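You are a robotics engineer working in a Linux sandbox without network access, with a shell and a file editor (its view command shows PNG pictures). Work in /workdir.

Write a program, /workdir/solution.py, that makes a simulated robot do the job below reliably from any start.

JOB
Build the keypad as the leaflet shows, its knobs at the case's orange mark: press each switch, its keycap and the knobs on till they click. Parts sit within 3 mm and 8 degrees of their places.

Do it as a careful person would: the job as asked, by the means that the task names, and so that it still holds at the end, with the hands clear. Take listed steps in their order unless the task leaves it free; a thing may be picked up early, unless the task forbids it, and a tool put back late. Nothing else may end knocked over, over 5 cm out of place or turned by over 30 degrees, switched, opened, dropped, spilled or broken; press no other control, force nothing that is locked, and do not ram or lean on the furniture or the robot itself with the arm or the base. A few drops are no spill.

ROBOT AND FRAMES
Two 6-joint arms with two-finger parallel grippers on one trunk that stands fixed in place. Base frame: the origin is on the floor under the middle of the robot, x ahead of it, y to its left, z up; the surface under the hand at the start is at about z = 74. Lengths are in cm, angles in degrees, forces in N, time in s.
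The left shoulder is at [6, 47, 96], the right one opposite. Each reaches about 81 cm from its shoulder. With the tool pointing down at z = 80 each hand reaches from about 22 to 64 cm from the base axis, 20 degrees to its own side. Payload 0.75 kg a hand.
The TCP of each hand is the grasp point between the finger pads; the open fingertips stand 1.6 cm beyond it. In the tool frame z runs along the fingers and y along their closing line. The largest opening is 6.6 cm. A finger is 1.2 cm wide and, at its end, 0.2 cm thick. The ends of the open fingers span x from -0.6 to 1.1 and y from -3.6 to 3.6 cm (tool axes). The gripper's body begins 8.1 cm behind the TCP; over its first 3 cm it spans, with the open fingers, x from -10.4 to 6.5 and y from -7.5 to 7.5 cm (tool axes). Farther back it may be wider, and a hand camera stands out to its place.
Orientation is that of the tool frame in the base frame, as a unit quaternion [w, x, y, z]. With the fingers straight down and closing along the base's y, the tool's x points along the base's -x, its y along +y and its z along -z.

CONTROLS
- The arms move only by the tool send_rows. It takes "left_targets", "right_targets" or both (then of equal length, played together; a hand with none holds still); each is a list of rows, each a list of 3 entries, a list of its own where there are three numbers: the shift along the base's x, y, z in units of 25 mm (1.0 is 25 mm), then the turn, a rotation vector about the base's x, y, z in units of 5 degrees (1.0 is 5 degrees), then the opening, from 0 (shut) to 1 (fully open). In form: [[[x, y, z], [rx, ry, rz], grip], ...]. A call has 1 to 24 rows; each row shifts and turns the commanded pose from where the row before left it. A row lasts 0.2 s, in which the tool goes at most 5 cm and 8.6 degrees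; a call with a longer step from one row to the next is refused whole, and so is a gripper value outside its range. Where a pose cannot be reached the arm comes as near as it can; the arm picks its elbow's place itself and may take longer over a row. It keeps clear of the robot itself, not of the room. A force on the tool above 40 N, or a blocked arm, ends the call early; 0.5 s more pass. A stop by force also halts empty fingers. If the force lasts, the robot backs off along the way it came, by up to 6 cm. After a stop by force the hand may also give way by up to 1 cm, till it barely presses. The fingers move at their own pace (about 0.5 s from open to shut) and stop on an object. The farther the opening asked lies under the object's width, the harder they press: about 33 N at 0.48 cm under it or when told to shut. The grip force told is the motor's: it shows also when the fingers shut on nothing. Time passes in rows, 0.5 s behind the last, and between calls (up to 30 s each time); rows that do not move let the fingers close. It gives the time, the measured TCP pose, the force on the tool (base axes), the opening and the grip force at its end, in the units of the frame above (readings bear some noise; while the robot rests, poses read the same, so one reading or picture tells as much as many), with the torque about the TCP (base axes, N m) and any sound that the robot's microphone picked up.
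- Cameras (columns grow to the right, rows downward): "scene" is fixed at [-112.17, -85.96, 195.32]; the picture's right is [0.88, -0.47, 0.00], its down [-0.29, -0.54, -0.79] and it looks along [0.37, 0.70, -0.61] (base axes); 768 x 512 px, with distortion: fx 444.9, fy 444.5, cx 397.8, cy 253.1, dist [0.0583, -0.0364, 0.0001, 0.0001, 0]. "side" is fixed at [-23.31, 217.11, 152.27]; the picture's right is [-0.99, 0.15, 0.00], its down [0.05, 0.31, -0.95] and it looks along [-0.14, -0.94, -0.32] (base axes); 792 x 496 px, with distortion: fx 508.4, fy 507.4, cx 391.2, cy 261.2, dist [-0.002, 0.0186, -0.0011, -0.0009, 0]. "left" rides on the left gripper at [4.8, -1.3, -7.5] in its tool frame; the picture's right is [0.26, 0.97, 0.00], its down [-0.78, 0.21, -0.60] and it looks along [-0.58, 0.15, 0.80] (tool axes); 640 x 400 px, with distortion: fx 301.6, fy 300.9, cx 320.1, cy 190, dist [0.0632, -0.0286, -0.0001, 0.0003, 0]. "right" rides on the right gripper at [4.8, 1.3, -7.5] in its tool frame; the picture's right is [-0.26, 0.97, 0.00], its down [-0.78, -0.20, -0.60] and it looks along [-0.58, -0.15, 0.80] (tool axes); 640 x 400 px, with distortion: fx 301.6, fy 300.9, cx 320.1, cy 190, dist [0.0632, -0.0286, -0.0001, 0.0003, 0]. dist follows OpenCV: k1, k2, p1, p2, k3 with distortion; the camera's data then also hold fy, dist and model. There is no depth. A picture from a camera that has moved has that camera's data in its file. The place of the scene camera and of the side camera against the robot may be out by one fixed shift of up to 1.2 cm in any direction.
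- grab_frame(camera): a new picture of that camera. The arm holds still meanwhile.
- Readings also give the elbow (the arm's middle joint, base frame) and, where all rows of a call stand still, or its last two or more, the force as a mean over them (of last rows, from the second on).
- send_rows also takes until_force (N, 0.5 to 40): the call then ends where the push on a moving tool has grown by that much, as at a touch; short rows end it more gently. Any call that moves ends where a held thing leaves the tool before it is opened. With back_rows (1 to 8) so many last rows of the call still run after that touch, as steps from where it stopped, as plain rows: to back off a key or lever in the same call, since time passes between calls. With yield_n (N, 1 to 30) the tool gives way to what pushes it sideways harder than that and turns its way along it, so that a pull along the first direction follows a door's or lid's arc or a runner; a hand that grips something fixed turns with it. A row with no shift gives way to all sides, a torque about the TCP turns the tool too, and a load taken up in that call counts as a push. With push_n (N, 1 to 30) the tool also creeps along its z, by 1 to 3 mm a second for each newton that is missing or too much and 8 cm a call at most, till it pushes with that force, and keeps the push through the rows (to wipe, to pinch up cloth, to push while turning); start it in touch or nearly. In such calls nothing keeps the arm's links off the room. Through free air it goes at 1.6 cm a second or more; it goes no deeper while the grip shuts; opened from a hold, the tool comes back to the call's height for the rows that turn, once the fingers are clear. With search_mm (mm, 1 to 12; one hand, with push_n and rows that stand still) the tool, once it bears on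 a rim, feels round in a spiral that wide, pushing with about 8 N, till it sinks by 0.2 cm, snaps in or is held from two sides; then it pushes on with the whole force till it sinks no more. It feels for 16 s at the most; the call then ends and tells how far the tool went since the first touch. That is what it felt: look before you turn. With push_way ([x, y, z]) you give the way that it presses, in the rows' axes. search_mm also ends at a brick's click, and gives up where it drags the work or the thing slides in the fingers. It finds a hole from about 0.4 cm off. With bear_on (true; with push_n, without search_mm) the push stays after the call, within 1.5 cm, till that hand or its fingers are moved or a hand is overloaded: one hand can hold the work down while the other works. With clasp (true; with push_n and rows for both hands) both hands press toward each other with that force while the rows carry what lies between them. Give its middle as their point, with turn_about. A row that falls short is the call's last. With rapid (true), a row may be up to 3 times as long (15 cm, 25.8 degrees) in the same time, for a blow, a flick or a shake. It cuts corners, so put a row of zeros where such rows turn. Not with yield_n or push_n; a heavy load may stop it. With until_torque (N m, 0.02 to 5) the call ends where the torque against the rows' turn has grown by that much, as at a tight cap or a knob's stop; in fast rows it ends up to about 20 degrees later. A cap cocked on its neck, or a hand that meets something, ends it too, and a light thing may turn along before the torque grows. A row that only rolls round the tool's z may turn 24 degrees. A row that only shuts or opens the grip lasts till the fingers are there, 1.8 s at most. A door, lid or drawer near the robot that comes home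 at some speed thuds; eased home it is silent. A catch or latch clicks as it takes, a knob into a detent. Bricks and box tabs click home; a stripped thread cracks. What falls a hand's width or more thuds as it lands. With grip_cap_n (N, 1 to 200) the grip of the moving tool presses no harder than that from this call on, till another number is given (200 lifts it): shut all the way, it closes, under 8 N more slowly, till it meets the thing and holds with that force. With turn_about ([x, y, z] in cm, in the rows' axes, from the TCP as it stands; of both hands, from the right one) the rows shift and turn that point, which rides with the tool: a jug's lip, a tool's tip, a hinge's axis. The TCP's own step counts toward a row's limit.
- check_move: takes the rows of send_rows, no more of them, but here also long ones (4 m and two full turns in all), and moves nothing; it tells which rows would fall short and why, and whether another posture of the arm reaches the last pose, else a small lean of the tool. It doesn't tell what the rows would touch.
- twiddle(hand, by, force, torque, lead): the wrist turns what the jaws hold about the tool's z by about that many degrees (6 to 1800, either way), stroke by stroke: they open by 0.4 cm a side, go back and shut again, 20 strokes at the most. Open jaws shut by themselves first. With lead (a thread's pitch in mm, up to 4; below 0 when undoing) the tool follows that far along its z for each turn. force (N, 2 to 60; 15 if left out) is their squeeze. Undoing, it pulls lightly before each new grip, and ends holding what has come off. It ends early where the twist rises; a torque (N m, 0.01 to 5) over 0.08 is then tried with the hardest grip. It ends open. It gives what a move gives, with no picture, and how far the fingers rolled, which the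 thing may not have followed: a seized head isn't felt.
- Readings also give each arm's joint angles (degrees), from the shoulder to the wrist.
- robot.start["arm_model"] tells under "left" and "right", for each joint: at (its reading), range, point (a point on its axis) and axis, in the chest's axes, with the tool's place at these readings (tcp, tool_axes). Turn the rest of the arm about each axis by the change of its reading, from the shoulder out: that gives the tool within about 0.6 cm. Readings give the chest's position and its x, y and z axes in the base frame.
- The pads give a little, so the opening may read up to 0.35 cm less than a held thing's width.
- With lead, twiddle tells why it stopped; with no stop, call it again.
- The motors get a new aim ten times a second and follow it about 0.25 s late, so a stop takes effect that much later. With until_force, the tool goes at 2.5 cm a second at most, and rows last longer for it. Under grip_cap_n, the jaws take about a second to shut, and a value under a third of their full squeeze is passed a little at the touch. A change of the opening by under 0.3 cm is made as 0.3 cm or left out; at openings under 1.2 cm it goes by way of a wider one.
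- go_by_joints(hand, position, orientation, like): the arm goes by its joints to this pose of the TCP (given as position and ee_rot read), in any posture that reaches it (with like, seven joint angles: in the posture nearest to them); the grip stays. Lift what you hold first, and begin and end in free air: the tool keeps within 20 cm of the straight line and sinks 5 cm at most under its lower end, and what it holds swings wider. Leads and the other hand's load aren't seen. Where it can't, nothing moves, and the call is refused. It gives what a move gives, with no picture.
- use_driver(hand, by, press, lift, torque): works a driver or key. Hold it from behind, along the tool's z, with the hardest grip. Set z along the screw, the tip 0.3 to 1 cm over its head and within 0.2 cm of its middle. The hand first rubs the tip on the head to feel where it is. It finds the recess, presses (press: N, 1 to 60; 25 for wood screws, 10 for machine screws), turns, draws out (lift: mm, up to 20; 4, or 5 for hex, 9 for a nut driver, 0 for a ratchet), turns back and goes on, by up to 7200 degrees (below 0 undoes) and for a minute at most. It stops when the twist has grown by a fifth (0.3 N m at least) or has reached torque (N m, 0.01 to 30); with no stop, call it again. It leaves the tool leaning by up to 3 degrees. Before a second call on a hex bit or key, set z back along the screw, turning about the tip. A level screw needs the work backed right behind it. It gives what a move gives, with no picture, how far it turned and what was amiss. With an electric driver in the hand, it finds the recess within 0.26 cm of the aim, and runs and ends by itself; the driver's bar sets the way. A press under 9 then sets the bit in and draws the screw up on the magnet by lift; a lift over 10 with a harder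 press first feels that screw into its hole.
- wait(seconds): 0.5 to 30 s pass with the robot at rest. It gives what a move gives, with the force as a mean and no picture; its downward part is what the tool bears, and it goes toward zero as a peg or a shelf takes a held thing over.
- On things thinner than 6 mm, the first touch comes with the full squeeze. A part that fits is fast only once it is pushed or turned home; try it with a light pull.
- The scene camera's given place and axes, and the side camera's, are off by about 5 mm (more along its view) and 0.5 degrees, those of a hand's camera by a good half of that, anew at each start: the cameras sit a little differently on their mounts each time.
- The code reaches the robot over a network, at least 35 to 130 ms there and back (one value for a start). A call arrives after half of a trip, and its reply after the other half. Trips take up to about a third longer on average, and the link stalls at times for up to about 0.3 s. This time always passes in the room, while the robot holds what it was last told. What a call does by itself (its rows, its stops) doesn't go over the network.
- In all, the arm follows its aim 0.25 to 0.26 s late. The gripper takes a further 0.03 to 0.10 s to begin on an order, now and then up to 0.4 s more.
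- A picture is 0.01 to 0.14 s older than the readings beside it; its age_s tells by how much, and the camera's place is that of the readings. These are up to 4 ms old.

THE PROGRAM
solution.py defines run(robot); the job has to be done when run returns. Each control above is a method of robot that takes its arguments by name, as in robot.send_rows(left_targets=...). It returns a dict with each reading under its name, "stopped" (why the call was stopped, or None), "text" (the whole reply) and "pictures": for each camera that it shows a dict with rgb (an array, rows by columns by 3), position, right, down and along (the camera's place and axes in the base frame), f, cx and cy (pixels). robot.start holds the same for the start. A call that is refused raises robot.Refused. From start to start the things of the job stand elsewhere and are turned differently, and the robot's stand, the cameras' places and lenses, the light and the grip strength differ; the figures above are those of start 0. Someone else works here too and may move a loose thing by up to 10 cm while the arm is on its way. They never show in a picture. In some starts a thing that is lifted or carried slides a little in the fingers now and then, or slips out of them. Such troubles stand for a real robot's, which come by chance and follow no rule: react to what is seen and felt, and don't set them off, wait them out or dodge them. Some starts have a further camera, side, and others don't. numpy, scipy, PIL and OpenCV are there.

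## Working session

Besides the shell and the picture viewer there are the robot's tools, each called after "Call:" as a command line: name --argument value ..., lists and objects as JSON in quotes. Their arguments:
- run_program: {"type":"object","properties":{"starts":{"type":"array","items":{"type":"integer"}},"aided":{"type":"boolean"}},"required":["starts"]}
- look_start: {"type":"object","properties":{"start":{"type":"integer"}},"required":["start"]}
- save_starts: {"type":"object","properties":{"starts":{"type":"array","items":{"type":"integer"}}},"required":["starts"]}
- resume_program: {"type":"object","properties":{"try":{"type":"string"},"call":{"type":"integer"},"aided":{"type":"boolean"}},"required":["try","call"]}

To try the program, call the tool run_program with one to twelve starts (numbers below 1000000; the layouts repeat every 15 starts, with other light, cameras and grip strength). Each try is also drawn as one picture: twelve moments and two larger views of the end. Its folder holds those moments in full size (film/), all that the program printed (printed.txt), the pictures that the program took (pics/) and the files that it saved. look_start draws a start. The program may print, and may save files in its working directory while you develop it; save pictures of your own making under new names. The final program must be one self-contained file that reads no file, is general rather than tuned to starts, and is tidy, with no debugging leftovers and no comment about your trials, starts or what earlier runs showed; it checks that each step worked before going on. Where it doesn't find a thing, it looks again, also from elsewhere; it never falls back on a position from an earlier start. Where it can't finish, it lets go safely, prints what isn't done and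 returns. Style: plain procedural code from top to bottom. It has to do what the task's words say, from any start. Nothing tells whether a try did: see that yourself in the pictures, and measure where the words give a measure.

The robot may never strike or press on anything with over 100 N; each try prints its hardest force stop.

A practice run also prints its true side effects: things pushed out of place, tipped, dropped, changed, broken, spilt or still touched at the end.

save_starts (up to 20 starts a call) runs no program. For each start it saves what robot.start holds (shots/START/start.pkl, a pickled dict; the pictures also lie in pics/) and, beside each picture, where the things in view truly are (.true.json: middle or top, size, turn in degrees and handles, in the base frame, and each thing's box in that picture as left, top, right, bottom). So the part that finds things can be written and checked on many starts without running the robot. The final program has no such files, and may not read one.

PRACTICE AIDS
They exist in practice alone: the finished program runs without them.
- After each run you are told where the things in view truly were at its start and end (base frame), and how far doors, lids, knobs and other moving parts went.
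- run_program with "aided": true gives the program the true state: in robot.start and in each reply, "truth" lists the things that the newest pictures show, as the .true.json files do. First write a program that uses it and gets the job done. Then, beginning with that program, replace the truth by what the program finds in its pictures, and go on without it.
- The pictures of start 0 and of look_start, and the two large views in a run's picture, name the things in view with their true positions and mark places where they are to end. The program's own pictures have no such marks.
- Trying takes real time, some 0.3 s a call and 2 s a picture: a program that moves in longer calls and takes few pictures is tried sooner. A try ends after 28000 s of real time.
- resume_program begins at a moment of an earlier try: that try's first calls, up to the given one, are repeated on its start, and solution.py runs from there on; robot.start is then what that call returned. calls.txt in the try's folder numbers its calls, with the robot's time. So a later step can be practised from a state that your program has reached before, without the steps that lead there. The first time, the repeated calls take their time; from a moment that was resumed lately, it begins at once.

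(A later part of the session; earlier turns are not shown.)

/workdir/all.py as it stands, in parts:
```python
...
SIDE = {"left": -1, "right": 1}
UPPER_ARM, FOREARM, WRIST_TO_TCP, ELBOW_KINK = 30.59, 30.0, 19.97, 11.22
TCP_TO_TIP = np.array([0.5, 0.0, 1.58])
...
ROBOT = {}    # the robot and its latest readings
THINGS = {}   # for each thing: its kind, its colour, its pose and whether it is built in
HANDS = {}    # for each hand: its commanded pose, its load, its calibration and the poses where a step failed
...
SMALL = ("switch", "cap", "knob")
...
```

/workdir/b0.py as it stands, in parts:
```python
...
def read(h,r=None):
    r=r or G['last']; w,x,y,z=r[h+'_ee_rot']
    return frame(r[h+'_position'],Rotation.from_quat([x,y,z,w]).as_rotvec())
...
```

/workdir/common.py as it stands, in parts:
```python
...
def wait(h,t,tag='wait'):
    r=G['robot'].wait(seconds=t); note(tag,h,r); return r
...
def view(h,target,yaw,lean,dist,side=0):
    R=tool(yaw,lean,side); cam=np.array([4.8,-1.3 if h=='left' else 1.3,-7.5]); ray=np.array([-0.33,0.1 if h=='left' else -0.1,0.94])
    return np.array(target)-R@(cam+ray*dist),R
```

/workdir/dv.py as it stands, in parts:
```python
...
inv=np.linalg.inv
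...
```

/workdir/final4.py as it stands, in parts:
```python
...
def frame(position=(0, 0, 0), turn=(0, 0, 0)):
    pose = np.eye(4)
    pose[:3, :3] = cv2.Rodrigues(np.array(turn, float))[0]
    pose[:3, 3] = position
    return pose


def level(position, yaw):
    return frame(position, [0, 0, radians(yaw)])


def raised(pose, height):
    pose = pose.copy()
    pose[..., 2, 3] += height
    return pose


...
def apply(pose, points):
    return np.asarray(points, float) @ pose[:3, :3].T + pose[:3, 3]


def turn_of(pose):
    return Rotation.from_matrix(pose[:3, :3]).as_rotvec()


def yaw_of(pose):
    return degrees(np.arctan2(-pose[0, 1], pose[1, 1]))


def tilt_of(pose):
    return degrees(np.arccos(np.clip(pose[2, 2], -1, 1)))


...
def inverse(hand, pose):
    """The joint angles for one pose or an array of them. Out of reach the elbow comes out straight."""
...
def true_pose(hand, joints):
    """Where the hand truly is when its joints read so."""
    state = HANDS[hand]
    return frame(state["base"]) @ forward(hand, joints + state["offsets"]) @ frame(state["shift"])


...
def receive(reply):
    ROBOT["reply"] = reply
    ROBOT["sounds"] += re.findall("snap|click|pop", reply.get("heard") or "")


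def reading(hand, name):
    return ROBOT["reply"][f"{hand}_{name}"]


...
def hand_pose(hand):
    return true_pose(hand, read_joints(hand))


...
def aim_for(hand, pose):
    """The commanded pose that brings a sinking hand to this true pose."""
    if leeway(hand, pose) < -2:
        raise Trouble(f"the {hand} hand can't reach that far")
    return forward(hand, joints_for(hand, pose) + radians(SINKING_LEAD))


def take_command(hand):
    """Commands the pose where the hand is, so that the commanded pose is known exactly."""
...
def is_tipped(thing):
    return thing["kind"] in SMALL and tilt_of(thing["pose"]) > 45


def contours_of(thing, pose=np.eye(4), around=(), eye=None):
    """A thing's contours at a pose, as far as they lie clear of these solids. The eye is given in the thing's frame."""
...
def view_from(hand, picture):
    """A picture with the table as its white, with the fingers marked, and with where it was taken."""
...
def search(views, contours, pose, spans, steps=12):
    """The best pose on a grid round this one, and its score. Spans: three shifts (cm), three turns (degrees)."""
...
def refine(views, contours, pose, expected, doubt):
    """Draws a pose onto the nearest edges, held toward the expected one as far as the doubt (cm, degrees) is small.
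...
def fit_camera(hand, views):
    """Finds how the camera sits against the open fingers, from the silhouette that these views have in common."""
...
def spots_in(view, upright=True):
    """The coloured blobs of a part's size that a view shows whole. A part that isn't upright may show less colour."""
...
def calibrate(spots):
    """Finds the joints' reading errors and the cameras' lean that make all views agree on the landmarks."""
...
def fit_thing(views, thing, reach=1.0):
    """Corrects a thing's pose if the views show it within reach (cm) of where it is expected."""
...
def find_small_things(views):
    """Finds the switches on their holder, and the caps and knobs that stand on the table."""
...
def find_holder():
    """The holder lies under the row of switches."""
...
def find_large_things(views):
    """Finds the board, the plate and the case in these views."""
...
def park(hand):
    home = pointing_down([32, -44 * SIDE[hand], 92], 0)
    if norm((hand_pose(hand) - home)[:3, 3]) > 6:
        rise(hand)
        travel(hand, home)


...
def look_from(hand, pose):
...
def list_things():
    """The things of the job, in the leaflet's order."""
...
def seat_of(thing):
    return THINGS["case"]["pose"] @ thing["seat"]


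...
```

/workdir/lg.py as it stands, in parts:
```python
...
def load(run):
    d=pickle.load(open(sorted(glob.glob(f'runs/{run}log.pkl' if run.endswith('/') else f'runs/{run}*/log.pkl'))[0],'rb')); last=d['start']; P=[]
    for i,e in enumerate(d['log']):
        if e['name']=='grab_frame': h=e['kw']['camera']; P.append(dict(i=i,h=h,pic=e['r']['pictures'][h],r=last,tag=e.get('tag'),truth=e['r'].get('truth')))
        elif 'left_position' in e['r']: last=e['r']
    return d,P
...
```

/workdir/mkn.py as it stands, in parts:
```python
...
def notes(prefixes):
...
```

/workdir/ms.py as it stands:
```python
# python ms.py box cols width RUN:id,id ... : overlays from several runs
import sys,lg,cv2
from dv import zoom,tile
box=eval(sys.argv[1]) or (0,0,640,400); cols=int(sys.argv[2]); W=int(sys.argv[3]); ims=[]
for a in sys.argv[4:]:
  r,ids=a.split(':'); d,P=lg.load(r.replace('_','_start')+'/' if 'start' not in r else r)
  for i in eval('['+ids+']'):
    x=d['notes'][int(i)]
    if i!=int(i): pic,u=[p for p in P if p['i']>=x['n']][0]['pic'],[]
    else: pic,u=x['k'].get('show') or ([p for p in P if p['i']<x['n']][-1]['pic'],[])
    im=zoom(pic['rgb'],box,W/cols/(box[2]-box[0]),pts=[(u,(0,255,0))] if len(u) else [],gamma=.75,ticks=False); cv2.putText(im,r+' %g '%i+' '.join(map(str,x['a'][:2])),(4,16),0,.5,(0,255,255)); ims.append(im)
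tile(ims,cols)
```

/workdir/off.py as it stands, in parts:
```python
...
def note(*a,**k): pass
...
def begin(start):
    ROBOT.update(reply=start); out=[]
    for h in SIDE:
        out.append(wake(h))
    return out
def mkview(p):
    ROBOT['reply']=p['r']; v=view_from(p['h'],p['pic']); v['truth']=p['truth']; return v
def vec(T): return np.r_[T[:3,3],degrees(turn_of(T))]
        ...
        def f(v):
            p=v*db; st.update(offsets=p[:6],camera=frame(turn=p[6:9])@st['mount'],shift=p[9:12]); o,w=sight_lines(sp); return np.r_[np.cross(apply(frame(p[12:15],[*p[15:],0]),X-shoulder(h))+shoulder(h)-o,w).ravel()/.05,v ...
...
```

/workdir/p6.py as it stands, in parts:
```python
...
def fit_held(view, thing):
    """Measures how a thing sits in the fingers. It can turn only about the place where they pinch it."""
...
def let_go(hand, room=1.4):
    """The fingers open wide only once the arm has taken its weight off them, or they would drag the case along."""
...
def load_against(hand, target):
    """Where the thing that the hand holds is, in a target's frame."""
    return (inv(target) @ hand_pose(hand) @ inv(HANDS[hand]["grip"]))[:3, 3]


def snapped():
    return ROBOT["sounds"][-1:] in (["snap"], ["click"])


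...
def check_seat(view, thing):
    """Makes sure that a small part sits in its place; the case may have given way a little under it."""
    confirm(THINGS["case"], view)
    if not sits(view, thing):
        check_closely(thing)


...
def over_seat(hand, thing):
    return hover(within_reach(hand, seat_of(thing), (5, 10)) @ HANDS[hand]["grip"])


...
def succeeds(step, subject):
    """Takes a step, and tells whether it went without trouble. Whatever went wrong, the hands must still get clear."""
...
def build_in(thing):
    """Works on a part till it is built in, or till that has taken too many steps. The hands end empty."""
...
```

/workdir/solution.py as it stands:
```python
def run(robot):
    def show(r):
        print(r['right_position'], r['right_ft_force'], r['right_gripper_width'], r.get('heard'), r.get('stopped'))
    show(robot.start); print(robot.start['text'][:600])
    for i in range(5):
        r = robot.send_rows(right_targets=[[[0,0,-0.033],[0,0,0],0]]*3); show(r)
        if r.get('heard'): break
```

```bash
cd /workdir && cat > t81.py <<'E'
import sys,mkn,numpy as np,pickle
np.set_printoptions(precision=2,suppress=True,linewidth=200)
tot=0;C=[]
for name,d in mkn.notes(sys.argv[1:]):
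    N=d['notes']
    for i,x in enumerate(N):
        if x['a'][0]=='held' and x['a'][1].split()[-1] in('switch','cap','knob'):
            tot+=1; k=x['k']
            if k['sup']<0.62 or np.linalg.norm(k['d'][:3])>0.15:
                nx=[]
                for y in N[i+1:i+12]:
                    if y['a'][0]=='held': break
                    if y['a'][0] in('sunk','onstem'): nx.append(f"{y['a'][0]} {y['a'][1]} {y['k']['at']}")
                    if y['a'][0]=='EVENT': nx.append(str(y['a'][2] or y['a'][3][:20]))
                C.append((name,i))
                print(name[:3]+name[9:].rjust(4),i,x['a'][1],N[i-1]['a'][0][:4],k['n'],round(k['sup'],2),k['d'][:5],'tilt',round(k['tilt']),'|',*nx)
print(tot); pickle.dump(C,open('/tmp/heldcases.pkl','wb'))
E
python t81.py 060 057 052 051 050 049 048 046 045; grep -n "def fit_held" -A26 p6.py
```

```text
060 187 243 purple cap grip 38 0.97 [ 0.17 -0.    0.03  0.05 -0.59] tilt 1 |
060 189 155 purple switch held 57 0.54 [ 0.02  0.01  0.01  2.93 -0.34] tilt 3 | sunk 1 [0.04 0.02 0.26] snap
060 192 157 blue switch grip 25 0.44 [-0.27 -0.   -0.08  3.01 -0.27] tilt 135 |
060 192 158 blue switch held 23 0.48 [-0.27 -0.   -0.08  3.23 -0.17] tilt 95 | sunk 1 [-0.4  -0.01 -0.07]
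060 193 84 yellow switch grip 54 0.48 [-0.11 -0.01  0.02  8.51 -0.31] tilt 9 |
060 193 85 yellow switch held 54 0.5 [-0.03 -0.02  0.03  6.04  0.52] tilt 7 | sunk 2 [-0.16 -0.01  0.19]
060 193 217 green cap grip 46 0.98 [-0.49 -0.03  0.04 -0.23 -1.03] tilt 1 |
060 194 99 yellow switch grip 56 0.46 [-0.07 -0.01 -0.01 -3.12  0.12] tilt 20 |
060 194 100 yellow switch held 57 0.37 [-0.11 -0.03  0.    5.09 -0.02] tilt 11 | sunk 1 [-0.04 -0.04  0.13]
060 197 269 green cap grip 36 0.19 [ 0.1  -0.01  0.    0.02  0.01] tilt 0 |
060 197 270 green cap held 37 0.22 [ 0.13 -0.02  0.    0.01  0.  ] tilt 0 | sunk 2 [-0.03  0.07  0.03]
057 176 236 inner knob held 56 0.45 [ 0.32 -0.05 -0.04 -0.06  0.04] tilt 0 | sunk 1 [0.02 0.02 1.06] onstem False [0.02 0.02 1.06]
057 176 242 inner knob onst 58 0.28 [ 0.35 -0.01 -0.03 -0.18  0.21] tilt 0 | sunk 1 [-0.07  0.05  1.07] onstem False [-0.07  0.05  1.07]
057 176 247 inner knob onst 55 0.35 [ 0.25 -0.05 -0.03 -0.06 -0.02] tilt 0 | sunk 1 [-0.1   0.04  1.05] onstem False [-0.1   0.04  1.05]
057 176 252 inner knob onst 55 0.33 [ 0.32 -0.05 -0.03 -0.07  0.01] tilt 0 | snap sunk 2 [-0.04 -0.    0.89] onstem True [-0.04 -0.    0.89]
057 178 193 purple switch held 50 0.62 [-0.16  0.   -0.02  0.08 -0.19] tilt 1 | sunk 2 [0.04 0.06 0.24] snap
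057 178 245 green cap grip 50 1.0 [-0.44 -0.01  0.06 -0.19 -1.25] tilt 1 |
057 181 262 inner knob held 53 0.34 [-0.27  0.01 -0.05 -0.14 -0.61] tilt 1 | snap sunk 2 [0.03 0.01 0.46] onstem True [0.03 0.01 0.46]
057 182 143 blue switch grip 54 0.46 [-0.22  0.03 -0.01 -0.62  0.08] tilt 21 |
057 182 144 blue switch held 51 0.35 [-0.29 -0.04 -0.03  5.81 -0.15] tilt 11 | sunk 1 [0.09 0.01 0.3 ]
057 182 155 blue switch grip 56 0.61 [-0.32 -0.01 -0.05 -1.06 -0.17] tilt 20 |
057 182 156 blue switch held 56 0.55 [ 0.04 -0.01 -0.03  0.03 -0.03] tilt 1 | sunk 1 [-0.1  -0.04  0.28] snap
057 182 296 outer knob held 50 0.18 [-0.3   0.01  0.02  0.08 -0.07] tilt 0 | sunk 3 [0.04 0.06 0.06] snap onstem True [ 0.05 -0.05 -0.07]
057 185 174 blue switch grip 53 0.25 [-0.09  0.    0.    2.16 -0.14] tilt 20 |
057 185 175 blue switch held 52 0.33 [-0.08  0.01 -0.    0.64  0.03] tilt 10 | sunk 2 [0.02 0.06 0.11]
057 185 189 blue switch grip 43 0.58 [-0.25  0.02 -0.02 -6.61 -0.45] tilt 21 |
057 185 190 blue switch held 42 0.52 [-0.24  0.02 -0.01 -5.91 -0.51] tilt 6 | sunk 1 [0.11 0.05 0.22] snap
052 121 111 red switch grip 43 0.56 [  0.01   0.02   0.   -10.01   0.17] tilt 23 | stopped in row 4 (le
052 121 137 red switch grip 45 0.13 [-0.19  0.   -0.02 -0.15 -0.08] tilt 96 |
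052 121 138 red switch held 45 0.13 [-0.19  0.   -0.02 -0.28 -0.07] tilt 30 | sunk 2 [0.02 0.02 0.09]
052 121 211 yellow switch held 48 0.54 [-0.02 -0.02 -0.02  0.57 -0.51] tilt 1 | sunk 1 [0.14 0.01 0.45]
052 121 220 yellow switch sunk 47 0.6 [ 0.02 -0.01 -0.01  1.87 -0.24] tilt 2 | sunk 1 [ 0.12 -0.01  0.49]
052 121 421 green cap held 45 0.6 [ 0.01 -0.   -0.01  0.06  0.13] tilt 30 | sunk 1 [-0.22 -0.14  0.03]
052 121 430 green cap grip 61 0.84 [ 0.18  0.02 -0.04  0.14 -0.  ] tilt 180 |
052 124 210 yellow cap grip 42 0.6 [ 0.01  0.03  0.04 -0.14 -0.21] tilt 0 |
052 124 211 yellow cap held 40 0.45 [-0.05  0.01  0.04 -0.12 -0.29] tilt 0 | sunk 2 [-0.01 -0.01  0.01] snap onstem True [-0.01  0.09 -0.08]
052 124 240 green cap grip 33 0.52 [ 0.03 -0.01 -0.08  0.43 -0.15] tilt 106 |
052 124 241 green cap held 31 0.48 [ 0.    0.   -0.02  0.29  0.29] tilt 31 | sunk 2 [0.1  0.25 0.01]
052 124 373 outer knob grip 55 1.0 [-0.16  0.01 -0.01  0.2   0.14] tilt 90 |
052 127 153 blue switch grip 43 0.53 [ 0.06 -0.05 -0.01  2.01  0.43] tilt 80 |
052 127 322 outer knob grip 63 0.98 [-0.09 -0.01 -0.13 -0.63 -0.36] tilt 90 |
052 127 332 outer knob grip 54 1.0 [0.2  0.01 0.04 0.04 0.21] tilt 0 |
052 132 425 outer knob grip 84 0.9 [-0.11 -0.01 -0.11  0.11  1.85] tilt 179 |
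052 133 325 green cap grip 46 0.89 [ 0.37 -0.01  0.05  0.17  1.15] tilt 1 | green cap
052 133 341 green cap grip 45 0.27 [ 0.28  0.04  0.02 -0.37  0.04] tilt 106 |
052 133 342 green cap held 45 0.31 [ 0.3   0.05  0.02 -0.41  0.03] tilt 30 | sunk 2 [-0.08 -0.13  0.19]
052 133 351 green cap grip 30 0.97 [-0.11 -0.02  0.1  -0.05  0.9 ] tilt 107 |
052 133 383 green cap grip 38 0.82 [-0.26  0.   -0.04 -0.02 -0.08] tilt 106 |
052 133 384 green cap held 36 0.61 [-0.04 -0.   -0.02 -0.01 -0.06] tilt 30 | sunk 3 [0.09 0.03 0.17]
052 150 163 green switch grip 87 0.4 [ 0.02 -0.01 -0.01 -2.81  0.17] tilt 136 |
052 150 164 green switch held 85 0.47 [ 0.   -0.   -0.   -3.33  0.18] tilt 111 | sunk 1 [-0.13 -0.02 -0.1 ]
052 150 432 outer knob held 56 1.0 [-0.19  0.02  0.03  0.04  0.26] tilt 21 | sunk 2 [-0.06 -0.08  0.2 ]
052 155 55 red switch grip 53 0.94 [-0.17 -0.01  0.02 -2.73 -0.29] tilt 3 | red switch
052 155 78 red switch grip 50 0.88 [-0.17  0.03  0.   -0.52 -0.19] tilt 96 |
052 155 91 red switch grip 39 0.44 [ 0.05 -0.    0.02 -0.49  0.04] tilt 20 |
052 155 92 red switch held 41 0.61 [ 0.03 -0.01  0.01 -0.05  0.33] tilt 1 | sunk 1 [0.14 0.07 0.25] snap
052 155 444 outer knob held 49 0.57 [ 0.03 -0.01  0.02  0.21 -0.12] tilt 0 | sunk 4 [ 0.1   0.05 -0.12] snap onstem True [ 0.12  0.07 -0.24]
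051 120 80 red switch held 50 0.98 [ 0.22 -0.01 -0.02  0.09  0.52] tilt 111 | sunk 2 [ 0.07 -0.02  0.15]
051 122 159 yellow switch held 48 0.56 [ 0.    0.02 -0.02 -2.87 -0.01] tilt 2 | sunk 1 [-0.08  0.09  0.5 ]
051 122 164 yellow switch sunk 48 0.6 [ 0.    0.01 -0.02 -3.23 -0.03] tilt 3 | sunk 2 [-0.    0.01  0.17] snap
051 122 306 purple switch held 42 0.64 [-0.16  0.01 -0.05 -2.68  0.12] tilt 3 | sunk 1 [-0.05 -0.02  0.48]
051 123 111 red switch grip 35 0.43 [ 0.08  0.03  0.06 -0.23  0.14] tilt 80 |
051 123 112 red switch held 38 0.53 [ 0.08  0.02  0.06 -0.85  0.09] tilt 95 | sunk 3 [ 0.06 -0.02 -0.04]
051 126 121 yellow switch grip 34 0.59 [-0.07  0.    0.08  1.23  0.39] tilt 97 |
051 126 122 yellow switch held 34 0.59 [-0.06  0.    0.07  0.68  0.19] tilt 110 | sunk 2 [-0.    0.09  0.02]
051 128 143 yellow switch grip 59 0.27 [-0.23 -0.04  0.01  7.07 -0.11] tilt 97 |
051 128 144 yellow switch held 61 0.28 [ 0.05 -0.02  0.02  6.4   0.01] tilt 21 | sunk 2 [-0.02 -0.02 -0.05]
051 129 146 yellow switch grip 39 0.59 [ 0.02 -0.   -0.01 -0.76 -0.23] tilt 1 |
051 129 147 yellow switch held 41 0.56 [ 0.04  0.01 -0.01 -2.54 -0.37] tilt 3 | sunk 1 [-0.04  0.03  0.32] snap
051 129 187 green switch grip 47 0.51 [-0.02 -0.02  0.04 -2.66 -0.56] tilt 80 |
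051 129 188 green switch held 47 0.51 [-0.01 -0.02  0.04 -2.76 -0.54] tilt 30 | sunk 3 [ 0.03  0.13 -0.07]
051 129 238 blue switch grip 60 0.95 [ 0.19  0.   -0.01 -2.97 -0.03] tilt 20 |
051 131 155 yellow switch held 43 0.6 [-0.    0.   -0.01  1.52 -0.37] tilt 2 | sunk 4 [-0.14  0.03  0.01] snap
051 131 264 blue switch grip 57 0.53 [-0.15 -0.04 -0.01  6.71  0.47] tilt 21 |
051 134 239 green switch grip 50 0.4 [-0.03  0.03 -0.07 -2.37 -0.18] tilt 97 |
051 134 240 green switch held 49 0.35 [-0.02  0.04 -0.05 -2.57 -0.04] tilt 20 | sunk 2 [ 0.13 -0.11  0.18]
049 127 66 red switch grip 53 0.94 [ 0.22 -0.02  0.01  3.79 -0.78] tilt 4 |
049 127 104 green switch grip 53 0.36 [ 0.14 -0.01  0.02  5.01  0.24] tilt 5 |
049 127 105 green switch held 55 0.8 [ 0.25  0.   -0.    2.21 -0.15] tilt 2 | sunk 3 [ 0.12 -0.08 -0.07] snap
049 127 137 purple switch grip 60 0.97 [ 0.22 -0.03  0.03  0.29  0.26] tilt 0 |
049 128 101 yellow switch grip 50 0.6 [-0.23  0.01  0.03 -0.66 -0.38] tilt 1 |
049 128 102 yellow switch held 58 0.98 [-0.23 -0.04  0.02  6.05 -0.48] tilt 7 | sunk 2 [-0.03  0.07  0.24] snap
049 131 139 red cap grip 43 1.0 [-0.14  0.02  0.04 -0.18  1.27] tilt 2 |
049 131 223 outer knob held 50 0.2 [-0.43  0.01  0.03 -0.27 -0.48] tilt 1 | sunk 3 [ 0.04 -0.   -0.01] snap onstem True [ 0.06 -0.   -0.15]
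049 133 59 red switch grip 47 0.6 [ 0.04 -0.03  0.06  8.24  0.39] tilt 8 |
049 133 95 green switch grip 54 0.56 [ 0.05 -0.    0.02 -1.45  0.24] tilt 2 |
049 133 177 green cap grip 43 0.21 [-0.03  0.01  0.01  0.03  0.01] tilt 0 |
049 133 178 green cap held 43 0.21 [-0.04  0.01  0.01  0.03  0.01] tilt 1 | sunk 1 [0.08 0.22 0.1 ]
048 114 211 inner knob grip 50 1.0 [ 0.14  0.02  0.05 -0.12 -0.6 ] tilt 0 |
048 116 193 purple cap grip 39 1.0 [-0.15 -0.01  0.02  0.02  0.6 ] tilt 1 |
048 116 221 outer knob held 51 0.27 [-0.41  0.02  0.03 -0.31 -0.29] tilt 1 | sunk 3 [ 0.07  0.02 -0.03] snap onstem True [ 0.08  0.03 -0.16]
048 118 181 green cap grip 49 0.96 [-0.41 -0.02  0.05 -0.17 -1.08] tilt 1 |
048 120 171 green cap grip 45 1.0 [-0.14 -0.01  0.05  0.25 -0.04] tilt 0 |
048 123 173 green cap grip 41 0.88 [-0.19  0.02  0.03  0.08 -0.58] tilt 1 |
048 124 348 outer knob grip 85 0.42 [-0.08  0.03  0.05 -0.08  0.78] tilt 179 |
048 124 349 outer knob held 86 0.48 [-0.08  0.03  0.05  0.09  1.08] tilt 112 | sunk 0 [-0.56  0.13 -0.22]
045  78 169 green cap grip 30 1.0 [-0.33 -0.    0.03 -0.   -0.03] tilt 0 |
045  79 189 blue cap grip 38 0.95 [-0.17 -0.    0.03  0.1   0.37] tilt 0 |
045  82 71 red switch grip 50 0.94 [ 0.2   0.01  0.01 -0.17 -1.13] tilt 1 |
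045  82 137 blue switch grip 47 0.85 [ 0.2  -0.01  0.02 -0.34  0.68] tilt 0 |
045  82 154 purple switch grip 52 0.83 [ 0.14 -0.03  0.06  4.5   0.6 ] tilt 5 |
045  87 82 yellow switch grip 56 0.77 [-0.17 -0.05  0.05  6.12 -1.  ] tilt 6 |
045  88 204 green cap grip 54 1.0 [-0.5  -0.    0.05 -0.18 -0.87] tilt 1 |
045  89 136 blue switch grip 56 0.59 [ 0.03  0.01  0.02  5.68 -0.12] tilt 6 |
2089
20:def fit_held(view, thing):
21-    """Measures how a thing sits in the fingers. It can turn only about the place where they pinch it."""
22-    state, hand_at = HANDS[view["hand"]], true_pose(view["hand"], view["joints"])
23-    if not holds(view["hand"], thing):
24-        raise Trouble(f"the {thing['name']} has left the fingers")
25-    pinch = frame(state["grip"][:3, 3])
26-    contours = contours_of(thing, inv(pinch), eye=state["grip"] @ state["camera"])
27-    expected = hand_at @ inv(state["grip"]) @ pinch
28-    if thing["kind"] == "plate":    # in the hand's shadow its rim is no lighter than the table
29-        contours = contours[1:]
30-    roll = {"switch": 6, "plate": 0.5}.get(thing["kind"], 1)
31-    if thing["kind"] in SMALL:
32-        spans, doubt = [0.4, 0.1, 0.1, 2 * roll, 0, 0], [0.15, 0.04, 0.06, roll, 1.5, 1]
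33-    else:
34-        spans, doubt = [0.5, 0, 0.3, 0, 8, 0], [0.5, 0.05, 0.15, roll, 3, 0.5]
35-    pose, _ = search([view], contours, expected, spans)
36-    pose, support = refine([view], contours, pose, expected, doubt)
37-    note("held", thing["name"], n=len(support), sup=support.mean(), d=np.r_[(inv(expected) @ pose)[:3, 3], degrees(turn_of(inv(expected) @ pose))], tilt=tilt_of(pose), show=(view, contours, pose))
38-    if len(support) > 15 and support.mean() > 0.6:
39-        state["grip"] = pinch @ inv(pose) @ hand_at
40-    state["load"] = [apply(inv(state["grip"]), solid) for solid in SOLIDS[thing["kind"]]]
41-    return without_load(view)
42-
43-
44-def without_load(view):
45-    state = HANDS[view["hand"]]
46-    blank_out(view, inv(state["camera"]), state["load"])
```

```bash
cd /workdir; python ms.py 250,190,390,330 6 1320 057_176:235,236,242 057_181:261,262 057_182:295,296 049_131:222,223 048_116:220,221 060_193:217 060_197:269,270 057_178:245 052_124:210,211 049_133:177
```

```text
(no output)
```

View /workdir/v/a.png

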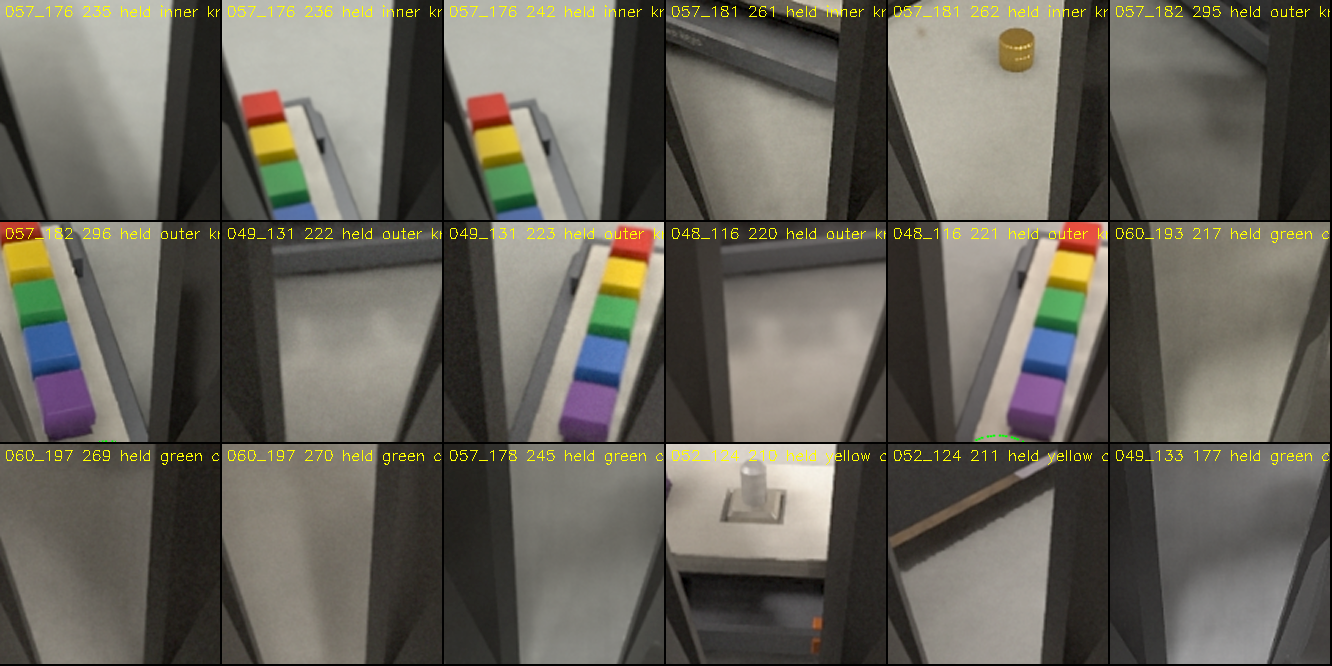

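```bash
cd /workdir && sed -n 1,14p dv.py; python ms.py 260,310,400,450 6 1320 057_176:235,236,242 057_181:261,262 057_182:295,296 049_131:222,223 048_116:220,221 060_193:217 060_197:269,270 057_178:245 052_124:210,211 049_133:177
```

```text
import pickle,cv2,numpy as np
np.set_printoptions(precision=3,suppress=True,linewidth=200)
def load(run):
    import glob
    d=pickle.load(open(glob.glob(f'runs/{run:03d}_*/log.pkl')[0] if isinstance(run,int) else f'runs/{run}/log.pkl','rb'))
    return d,[e for e in d['log'] if 'pic' in e]
def zoom(rgb,box,s,lines=(),pts=(),gamma=1.0,flip=True,ticks=True):
    x0,y0,x1,y1=[int(b) for b in box]
    pad=cv2.copyMakeBorder(rgb,400,400,400,400,cv2.BORDER_CONSTANT)
    im=cv2.resize(np.ascontiguousarray(pad[y0+400:y1+400,x0+400:x1+400,::-1]),None,fx=s,fy=s,interpolation=cv2.INTER_CUBIC)
    if gamma!=1: im=(255*(im/255.)**gamma).astype(np.uint8)
    f=lambda u:np.round(((np.clip(np.array(u),-3000,3000)-[x0,y0]+0.5)*s-0.5)*16).astype(np.int32)
    for u,c in lines: cv2.polylines(im,[f(u)],False,c,1,cv2.LINE_AA,4)
    for u,c in pts:
```

View /workdir/v/a.png

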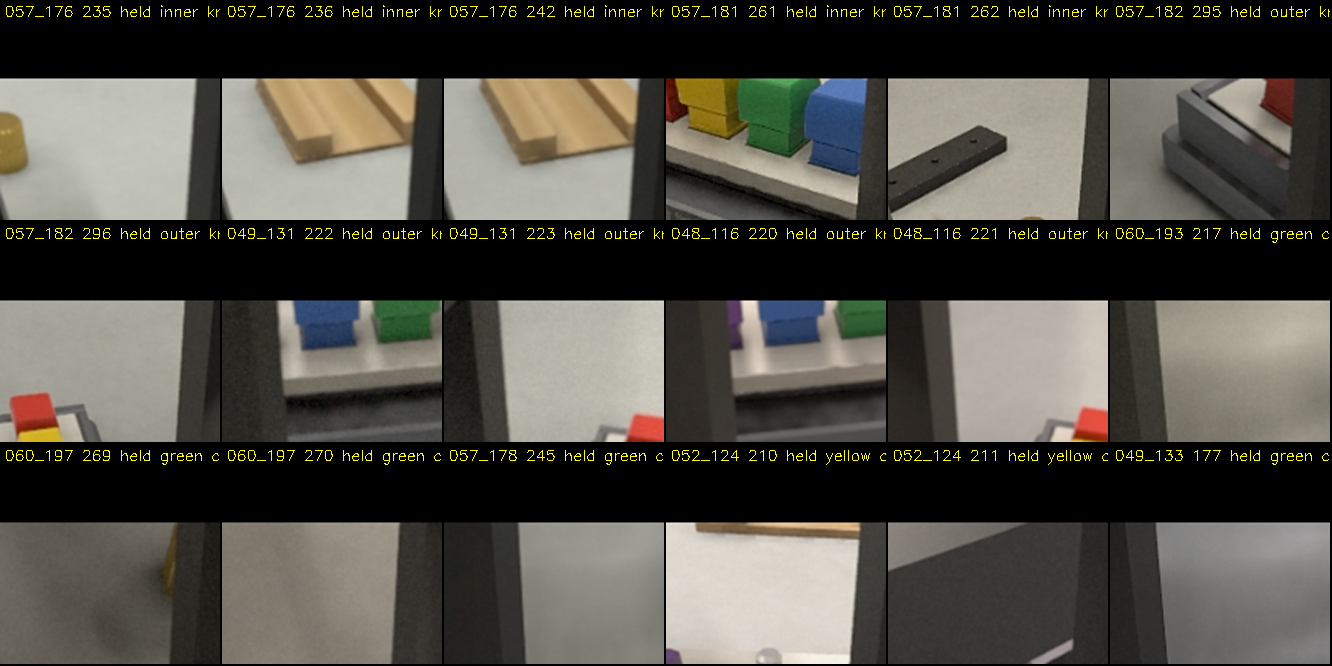

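```bash
cd /workdir && python ms.py 245,65,385,205 6 1320 057_176:235,236,242 057_181:261,262 057_182:295,296 049_131:222,223 048_116:220,221 060_193:217 060_197:269,270 057_178:245 052_124:210,211 049_133:177
```

```text
(no output)
```

View /workdir/v/a.png

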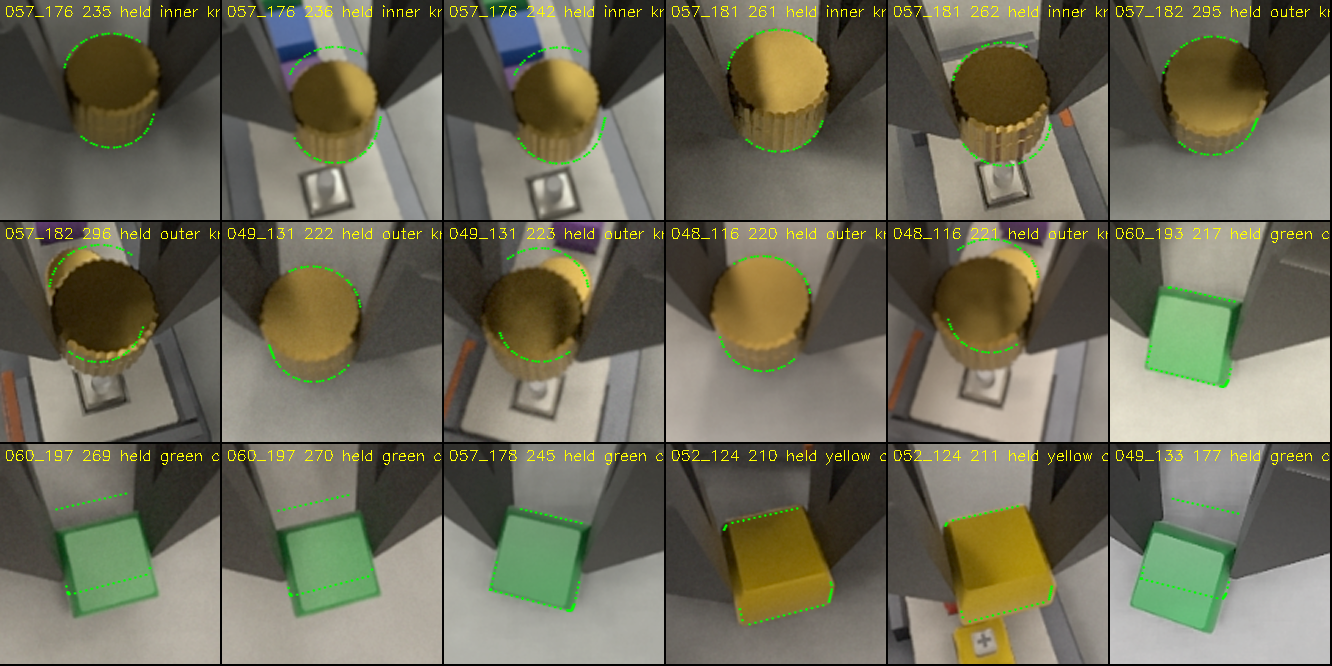

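```bash
cd /workdir && cat lg.py; cat > t82.py <<'E'
# cache the views of poorly matched held parts
from off import *
import copy,collections
from multiprocessing import Pool
def job(a):
    name,ids=a; d,P=lg.load(name+'/'); out=[]
    for i in ids:
        x=d['notes'][i]
        if x['k']['sup']>0.6: continue
        p=[p for p in P if p['i']<x['n']][-1]
        out.append((name,i,x['a'][1],x['state'],p))
    return out
C=collections.defaultdict(list)
for n,i in pickle.load(open('/tmp/heldcases.pkl','rb')): C[n].append(i)
with Pool(4) as p: R=sum(p.map(job,list(C.items())),[])
pickle.dump(R,open('/tmp/heldviews.pkl','wb')); print(len(R))
E
time python t82.py; cat > t83.py <<'E'
from off import *
import copy
R=pickle.load(open('/tmp/heldviews.pkl','rb'))
for name,i,tn,st,p in R:
    H,T=copy.deepcopy(st); HANDS.update(H); THINGS.update(T); view=mkview(p); thing=T[tn]
    state, hand_at = HANDS[view["hand"]], true_pose(view["hand"], view["joints"])
    pinch = frame(state["grip"][:3, 3])
    contours = contours_of(thing, inv(pinch), eye=state["grip"] @ state["camera"])
    expected = hand_at @ inv(state["grip"]) @ pinch
    roll = {"switch": 6}.get(thing["kind"], 1)
    spans, doubt = np.array([0.8, 0.1, 0.15, 2 * roll, 0, 0]), [0.15, 0.04, 0.06, roll, 1.5, 1]
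    o=[]
    for s in (0,.25,.5,.75,1):
        start=raised(expected,-s)
        pose,sc=search([view],contours,start,spans)
        pose,sup=refine([view],contours,pose,start,doubt)
        o.append((sup.sum()/(len(sup)+1e-9),sc,(inv(expected)@pose)[:3,3]))
    b=max(o,key=lambda r:r[0]); c=max(o,key=lambda r:r[1])
    if b[0]>0.62: print(name[:3]+name[9:].rjust(4),i,tn,round(tilt_of(thing['pose'])),np.array([r[0] for r in o]),np.array([r[1] for r in o]),b[2],c[2])
E
time python t83.py
```

```text
import pickle,glob,sys,cv2,numpy as np
from dv import tile,zoom
def load(run):
    d=pickle.load(open(sorted(glob.glob(f'runs/{run}log.pkl' if run.endswith('/') else f'runs/{run}*/log.pkl'))[0],'rb')); last=d['start']; P=[]
    for i,e in enumerate(d['log']):
        if e['name']=='grab_frame': h=e['kw']['camera']; P.append(dict(i=i,h=h,pic=e['r']['pictures'][h],r=last,tag=e.get('tag'),truth=e['r'].get('truth')))
        elif 'left_position' in e['r']: last=e['r']
    return d,P
if __name__=='__main__':
    d,P=load(sys.argv[1]); ids=eval(sys.argv[2]); box=eval(sys.argv[3]) if len(sys.argv)>3 else (0,0,640,400); cols=int(sys.argv[4]) if len(sys.argv)>4 else 3
    ims=[zoom(P[i]['pic']['rgb'],box,1500/cols/(box[2]-box[0]),gamma=.7,ticks=False) for i in ids]
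    for i,im in zip(ids,ims): cv2.putText(im,str(i),(5,20),0,.6,(0,255,255),2)
    tile(ims,cols,sys.argv[5] if len(sys.argv)>5 else 'v/a.png')
def scatter(sets,title='',size=(370,280),xr=None,yr=None):
    im=np.full((size[1],size[0],3),255,np.uint8); X=np.concatenate([s[0] for s in sets]); Y=np.concatenate([s[1] for s in sets])
    xr=xr or(X.min(),X.max()); yr=yr or(Y.min(),Y.max())
    f=lambda x,y:(int(30+(x-xr[0])/(xr[1]-xr[0])*(size[0]-40)),int(size[1]-20-(y-yr[0])/(yr[1]-yr[0])*(size[1]-30)))
    def ticks(r):
        s=10**np.floor(np.log10((r[1]-r[0])/3)); s*=[m for m in(1,2,5,10) if (r[1]-r[0])/s/m<10][0]; return np.arange(np.ceil(r[0]/s),r[1]/s)*s
    for t in ticks(xr): cv2.line(im,f(t,yr[0]),f(t,yr[1]),(215,)*3); cv2.putText(im,'%g'%round(t,4),(f(t,0)[0]-10,size[1]-5),0,.35,(0,0,0))
    for t in ticks(yr): cv2.line(im,f(xr[0],t),f(xr[1],t),(215,)*3); cv2.putText(im,'%g'%round(t,4),(0,f(0,t)[1]+4),0,.35,(0,0,0))
    for s,c in zip(sets,[(0,0,255),(255,0,0),(0,160,0),(0,0,0),(255,0,255),(0,160,255),(160,160,0),(120,120,120)]*4):
        for x,y in zip(s[0],s[1]): cv2.circle(im,f(x,y),2,c,-1)
    cv2.putText(im,title,(40,15),0,.45,(0,0,0)); return im
64
060 193 84 yellow switch 0 [0.54 0.6  0.63 0.7  0.54] [0.5  0.49 0.51 0.49 0.46] [ 0.04 -0.03 -0.72] [ 0.03 -0.03 -0.48]
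060 193 85 yellow switch 0 [0.52 0.57 0.75 0.75 0.75] [0.5  0.49 0.49 0.5  0.48] [ 0.05 -0.05 -0.95] [-0.04 -0.02  0.04]
060 197 269 green cap 0 [1.   0.59 0.59 0.59 0.54] [0.55 0.49 0.43 0.34 0.29] [ 0.54 -0.    0.04] [ 0.54 -0.    0.04]
060 197 270 green cap 0 [1.   0.77 0.59 0.59 0.55] [0.61 0.54 0.53 0.42 0.34] [0.54 0.   0.03] [0.54 0.   0.03]
057 176 236 inner knob 0 [0.27 0.29 0.63 0.8  1.  ] [0.23 0.27 0.39 0.55 0.58] [ 0.02  0.01 -1.02] [ 0.02  0.01 -1.02]
057 176 242 inner knob 0 [0.26 0.34 0.62 0.85 1.  ] [0.31 0.33 0.43 0.57 0.6 ] [-0.03  0.01 -1.02] [-0.03  0.01 -1.02]
057 176 247 inner knob 0 [0.26 0.3  0.62 0.8  1.  ] [0.32 0.34 0.41 0.57 0.59] [-0.05  0.01 -1.03] [-0.05  0.01 -1.03]
057 176 252 inner knob 0 [0.3  0.35 0.64 1.   1.  ] [0.26 0.29 0.44 0.58 0.59] [ 0.03  0.   -1.  ] [ 0.03  0.   -1.  ]
057 181 262 inner knob 0 [0.48 0.75 1.   1.   0.58] [0.35 0.54 0.63 0.61 0.48] [ 0.05 -0.01 -0.68] [-0.02  0.01 -0.53]
057 182 156 blue switch 20 [0.55 0.68 0.71 0.5  0.41] [0.42 0.45 0.39 0.35 0.31] [ 0.23  0.03 -0.45] [ 0.13  0.01 -0.25]
057 185 189 blue switch 20 [0.55 0.7  0.57 0.54 0.32] [0.3  0.37 0.43 0.45 0.42] [-0.07  0.02 -0.24] [ 0.26  0.05 -0.65]
052 121 111 red switch 20 [0.55 0.64 0.74 0.85 0.74] [0.59 0.66 0.65 0.62 0.5 ] [ 0.4   0.06 -0.63] [ 0.16  0.02 -0.23]
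052 121 211 yellow switch 20 [0.54 0.65 0.59 0.56 0.36] [0.51 0.51 0.43 0.31 0.24] [ 0.18 -0.   -0.22] [-0.02 -0.02 -0.02]
052 121 220 yellow switch 20 [0.6  0.66 0.62 0.52 0.39] [0.5  0.5  0.4  0.31 0.21] [ 0.21  0.01 -0.21] [ 0.02 -0.01 -0.01]
052 121 421 green cap 106 [0.55 0.84 0.84 0.8  0.48] [0.72 0.74 0.71 0.65 0.56] [ 0.15 -0.01 -0.24] [ 0.15 -0.01 -0.24]
052 127 153 blue switch 80 [0.47 0.7  0.7  0.72 0.7 ] [0.7  0.73 0.68 0.59 0.51] [ 0.64 -0.02 -0.02] [ 0.31 -0.04 -0.01]
051 122 159 yellow switch 0 [0.56 0.82 0.75 0.65 0.54] [0.48 0.44 0.38 0.3  0.24] [-0.12 -0.01 -0.25] [ 0.    0.02 -0.02]
051 126 121 yellow switch 97 [0.6  0.6  0.89 0.86 0.73] [0.71 0.69 0.68 0.67 0.65] [0.31 0.   0.16] [-0.08  0.    0.07]
051 126 122 yellow switch 97 [0.6  0.63 0.89 0.95 0.95] [0.73 0.71 0.71 0.75 0.74] [0.96 0.01 0.35] [0.75 0.   0.3 ]
051 129 146 yellow switch 0 [0.59 0.68 0.55 0.33 0.27] [0.41 0.44 0.35 0.25 0.25] [-0.13  0.01 -0.22] [-0.13  0.01 -0.22]
051 129 147 yellow switch 0 [0.5  0.61 0.57 0.67 0.29] [0.42 0.47 0.39 0.28 0.24] [-0.43  0.02 -0.68] [-0.13  0.01 -0.22]
051 131 264 blue switch 20 [0.49 0.57 0.65 0.58 0.5 ] [0.51 0.48 0.47 0.45 0.42] [-0.06 -0.01 -0.48] [-0.15 -0.04 -0.01]
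049 128 101 yellow switch 0 [0.86 0.62 0.55 0.48 0.37] [0.56 0.53 0.45 0.36 0.3 ] [-0.23 -0.05  0.05] [-0.23 -0.05  0.05]
049 133 95 green switch 0 [0.56 0.63 0.63 0.61 0.6 ] [0.57 0.5  0.4  0.35 0.34] [ 0.08 -0.02 -0.23] [ 0.05 -0.    0.02]
049 133 177 green cap 0 [0.88 0.6  0.5  0.5  0.13] [0.44 0.42 0.43 0.24 0.13] [-0.62  0.05  0.06] [-0.62  0.05  0.06]
049 133 178 green cap 0 [0.86 0.62 0.57 0.71 0.16] [0.46 0.42 0.44 0.27 0.17] [-0.61  0.05  0.06] [-0.61  0.05  0.06]
045  89 136 blue switch 0 [0.59 0.64 0.6  0.6  0.51] [0.59 0.51 0.44 0.39 0.35] [-0.02  0.01 -0.24] [0.03 0.01 0.02]
real	0m6.918s
user	0m5.552s
sys	0m2.507s

real	0m3.078s
user	0m3.110s
sys	0m0.092s
```

```bash
cd /workdir && python - <<'E'
s=open('/workdir/p6.py').read()
old=s[s.index('    if thing["kind"] in SMALL:\n        spans, doubt = [0.4, 0.1'):s.index('    state["load"] = [apply(inv(state["grip"]), solid)')]
new='''    # Each search: how far the thing may have slid down, the spans, and the share of its contours that has to match.
    if thing["kind"] in SMALL:
        searches, doubt = [([0], [0.4, 0.1, 0.1, 2 * roll, 0, 0], 0.6)], [0.15, 0.04, 0.06, roll, 1.5, 1]
        if not is_tipped(thing):
            searches.append((np.linspace(0, 1, 5), [0.8, 0.1, 0.15, 2 * roll, 0, 0], 0.85))
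    else:
        searches, doubt = [([0], [0.5, 0, 0.3, 0, 8, 0], 0.6)], [0.5, 0.05, 0.15, roll, 3, 0.5]
    for slides, spans, needed in searches:
        pose, _, slide = max(((*search([view], contours, raised(expected, -slide), spans), slide) for slide in slides),
                             key=lambda found: found[1])
        pose, support = refine([view], contours, pose, raised(expected, -slide), doubt)
        note("held", thing["name"], n=len(support), sup=support.mean(), d=np.r_[(inv(expected) @ pose)[:3, 3], degrees(turn_of(inv(expected) @ pose))], tilt=tilt_of(pose), show=(view, contours, pose))
        if len(support) > 15 and support.mean() > needed:
            state["grip"] = pinch @ inv(pose) @ hand_at
            break
'''
open('/workdir/p6.py','w').write(s.replace(old,new))
E
cat > t84.py <<'E'
from off import *
import copy
for name,i,tn,st,p in pickle.load(open('/tmp/heldviews.pkl','rb')):
    H,T=copy.deepcopy(st); HANDS.update(H); THINGS.update(T); view=mkview(p); g=H[view['hand']]['grip'].copy()
    fit_held(view,T[tn]); m=vec(g@inv(H[view['hand']]['grip']))
    if norm(m)>1e-6: print(name,i,tn,m)
E
python t84.py
cat > t85.py <<'E'
# rebuild the state of 061_start202 at call 1163 from its saved pictures
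from off import *
import json,off
D='runs/061_start202/pics/'
def pic(f):
    p=json.load(open(D+f+'.json')); p['rgb']=cv2.imread(D+f+'.png')[...,::-1].copy()
    if p['rgb'].shape[1]!=640: print(f,p['rgb'].shape)
    return p
def eye(p):
    e=frame(p['position']); e[:3,:3]=Rotation.from_matrix(np.transpose([p[k] for k in("right","down","along")])).as_matrix(); return e
start=pickle.load(open('shots/202/start.pkl','rb')); ROBOT.update(sounds=[],stands=[],fixtures=[]); list_things(); begin(start)
def view(f,w=6.6):
    h=f.split('_')[1]; p=pic(f); P=eye(p)@inv(HANDS[h]['told']); j=degrees(inverse(h,P)); s=SIDE[h]
    x,y,z,q=Rotation.from_matrix(P[:3,:3]).as_quat()
    ROBOT['reply']={h+'_joint angles':[s*j[0],j[1]-ELBOW_KINK,0,j[2]+ELBOW_KINK,s*j[3],j[4],s*j[5]],h+'_position':apply(P,-TCP_TO_TIP),h+'_ee_rot':[q,x,y,z],h+'_gripper_width':w}
    return view_from(h,p)
F=sorted({f.split('/')[-1][:-4] for f in glob.glob(D+'*.png') if '/000_' not in f},key=lambda f:int(f.split('_')[0]))
V=[view(f) for f in F[:28]]
fit_camera('left',V[:7]); fit_camera('right',V[14:21]) if False else None
E
sed -i '$d' t85.py; cat >> t85.py <<'E'
view(F[0]); fit_camera('left',V[:7]); view(F[14]); fit_camera('right',V[14:21])
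calibrate([s for v in V for s in spots_in(v)]); find_small_things(V); find_holder(); find_large_things(V)
for n,t in THINGS.items():
    if n!='case' and t['kind']!='knob': t.update(built=True,done=True)
THINGS['case'].update(pose=level([28.7,10.3,74],102),done=True)
ks=sorted((THINGS[k]['pose'] for k in('inner knob','outer knob')),key=lambda p:-p[0,3]); THINGS['inner knob']['pose'],THINGS['outer knob']['pose']=ks
k=THINGS['inner knob']; print(fit_thing([view('1184_right')],k),k['pose'][:3,3])
v=view('1199_right',1.88); hp=hand_pose('right'); k['pose']=level(k['pose'][:3,3],yaw_of(hp)+180); k['origin']=k['pose']
HANDS['right'].update(held=k,grip=inv(k['pose'])@hp,opening=0); fit_held(v,k)
v=fit_held(view('1204_right',1.88),k); print(fit_thing([v],THINGS['case']),vec(THINGS['case']['pose']),vec(inv(seat_of(k))@hand_pose('right')@inv(HANDS['right']['grip'])))
ROBOT['reply']={'right_joint angles':[63.3,59.0,0.0,51.5,25.6,50.8,130.2],'right_position':[28.67,13.05,78.37],'right_ee_rot':[-0.209,0.623,0.742,0.135]}
print(vec(inv(seat_of(k))@hand_pose('right')@inv(HANDS['right']['grip'])))
pickle.dump((HANDS,THINGS),open('/tmp/s202.pkl','wb'))
E
```

```text
060_start197 269 green cap [ 0.54 -0.    0.04 -0.15  0.14 -0.01]
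060_start197 270 green cap [ 0.54  0.    0.03 -0.16  0.16  0.12]
057_start176 236 inner knob [ 0.01  0.01 -1.02  0.29  0.32 -0.01]
057_start176 242 inner knob [-0.04  0.01 -1.02  0.07  0.63  0.01]
057_start176 247 inner knob [-0.05  0.01 -1.03 -0.01  0.93 -0.  ]
057_start176 252 inner knob [ 0.03  0.01 -1.    0.2  -0.04  0.  ]
057_start181 262 inner knob [-0.02  0.01 -0.52 -0.16 -0.3   0.02]
049_start128 101 yellow switch [-0.22  0.05  0.05  5.26 -0.51 -0.19]
049_start133 177 green cap [-0.62  0.05  0.06 -0.32 -0.4  -0.78]
049_start133 178 green cap [-0.61  0.04  0.06 -0.32 -0.5  -0.71]
```

Call:
save_starts --starts '[202]'

```text
shots/202: start.pkl, pics/000_scene.true.json, pics/000_right.true.json, pics/000_left.true.json, pics/000_side.true.json
```

```bash
cd /workdir && python t85.py
```

```text
True [ 43.67 -10.69  74.  ]
True [ 28.81  10.02  73.97   0.05  -0.11 101.41] [ 0.09 -0.    5.07 -0.26 -0.21  0.13]
[ 0.29 -0.05 -0.09 -0.64 -1.22  0.53]
```

```bash
cd /workdir && python - <<'E'
import glob,pickle
blob=open('/tmp/s202.pkl','rb').read()
src=''.join(open(f).read() for f in sorted(glob.glob('p[0-9].py')))+f'''
def run(robot):
    H,T=pickle.loads({blob!r})
    HANDS.update(H); THINGS.update(T); ROBOT.update(robot=robot,sounds=[],rounds=0,stands=[],fixtures=[],unsure=False,hand="right",reply=robot.wait(seconds=.5))
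    h='right'; t=THINGS['inner knob']
    take_command('left')
    aim=aim_for(h,hand_pose(h)); x,y,z,w=Rotation.from_matrix(aim[:3,:3]).as_quat()
    receive(robot.go_by_joints(hand=h,position=apply(aim,-TCP_TO_TIP).tolist(),orientation=[w,x,y,z],like=list(reading(h,"joint angles")))); HANDS[h]['aim']=aim
    note('resumed',at=load_against(h,seat_of(t)))
    t['built']=True; let_go(h,2.5)
    succeeds(lambda t: check_seat(look_from(h,over_seat(h,t)),t),t); t['done']=snapped()
    print(t['done'] or build_in(t), build_in(THINGS['outer knob']))
    for hand in SIDE: park(hand)
'''+open('dev.py').read()
open('solution.py','w').write(src)
E
```

```text
(no output)
```

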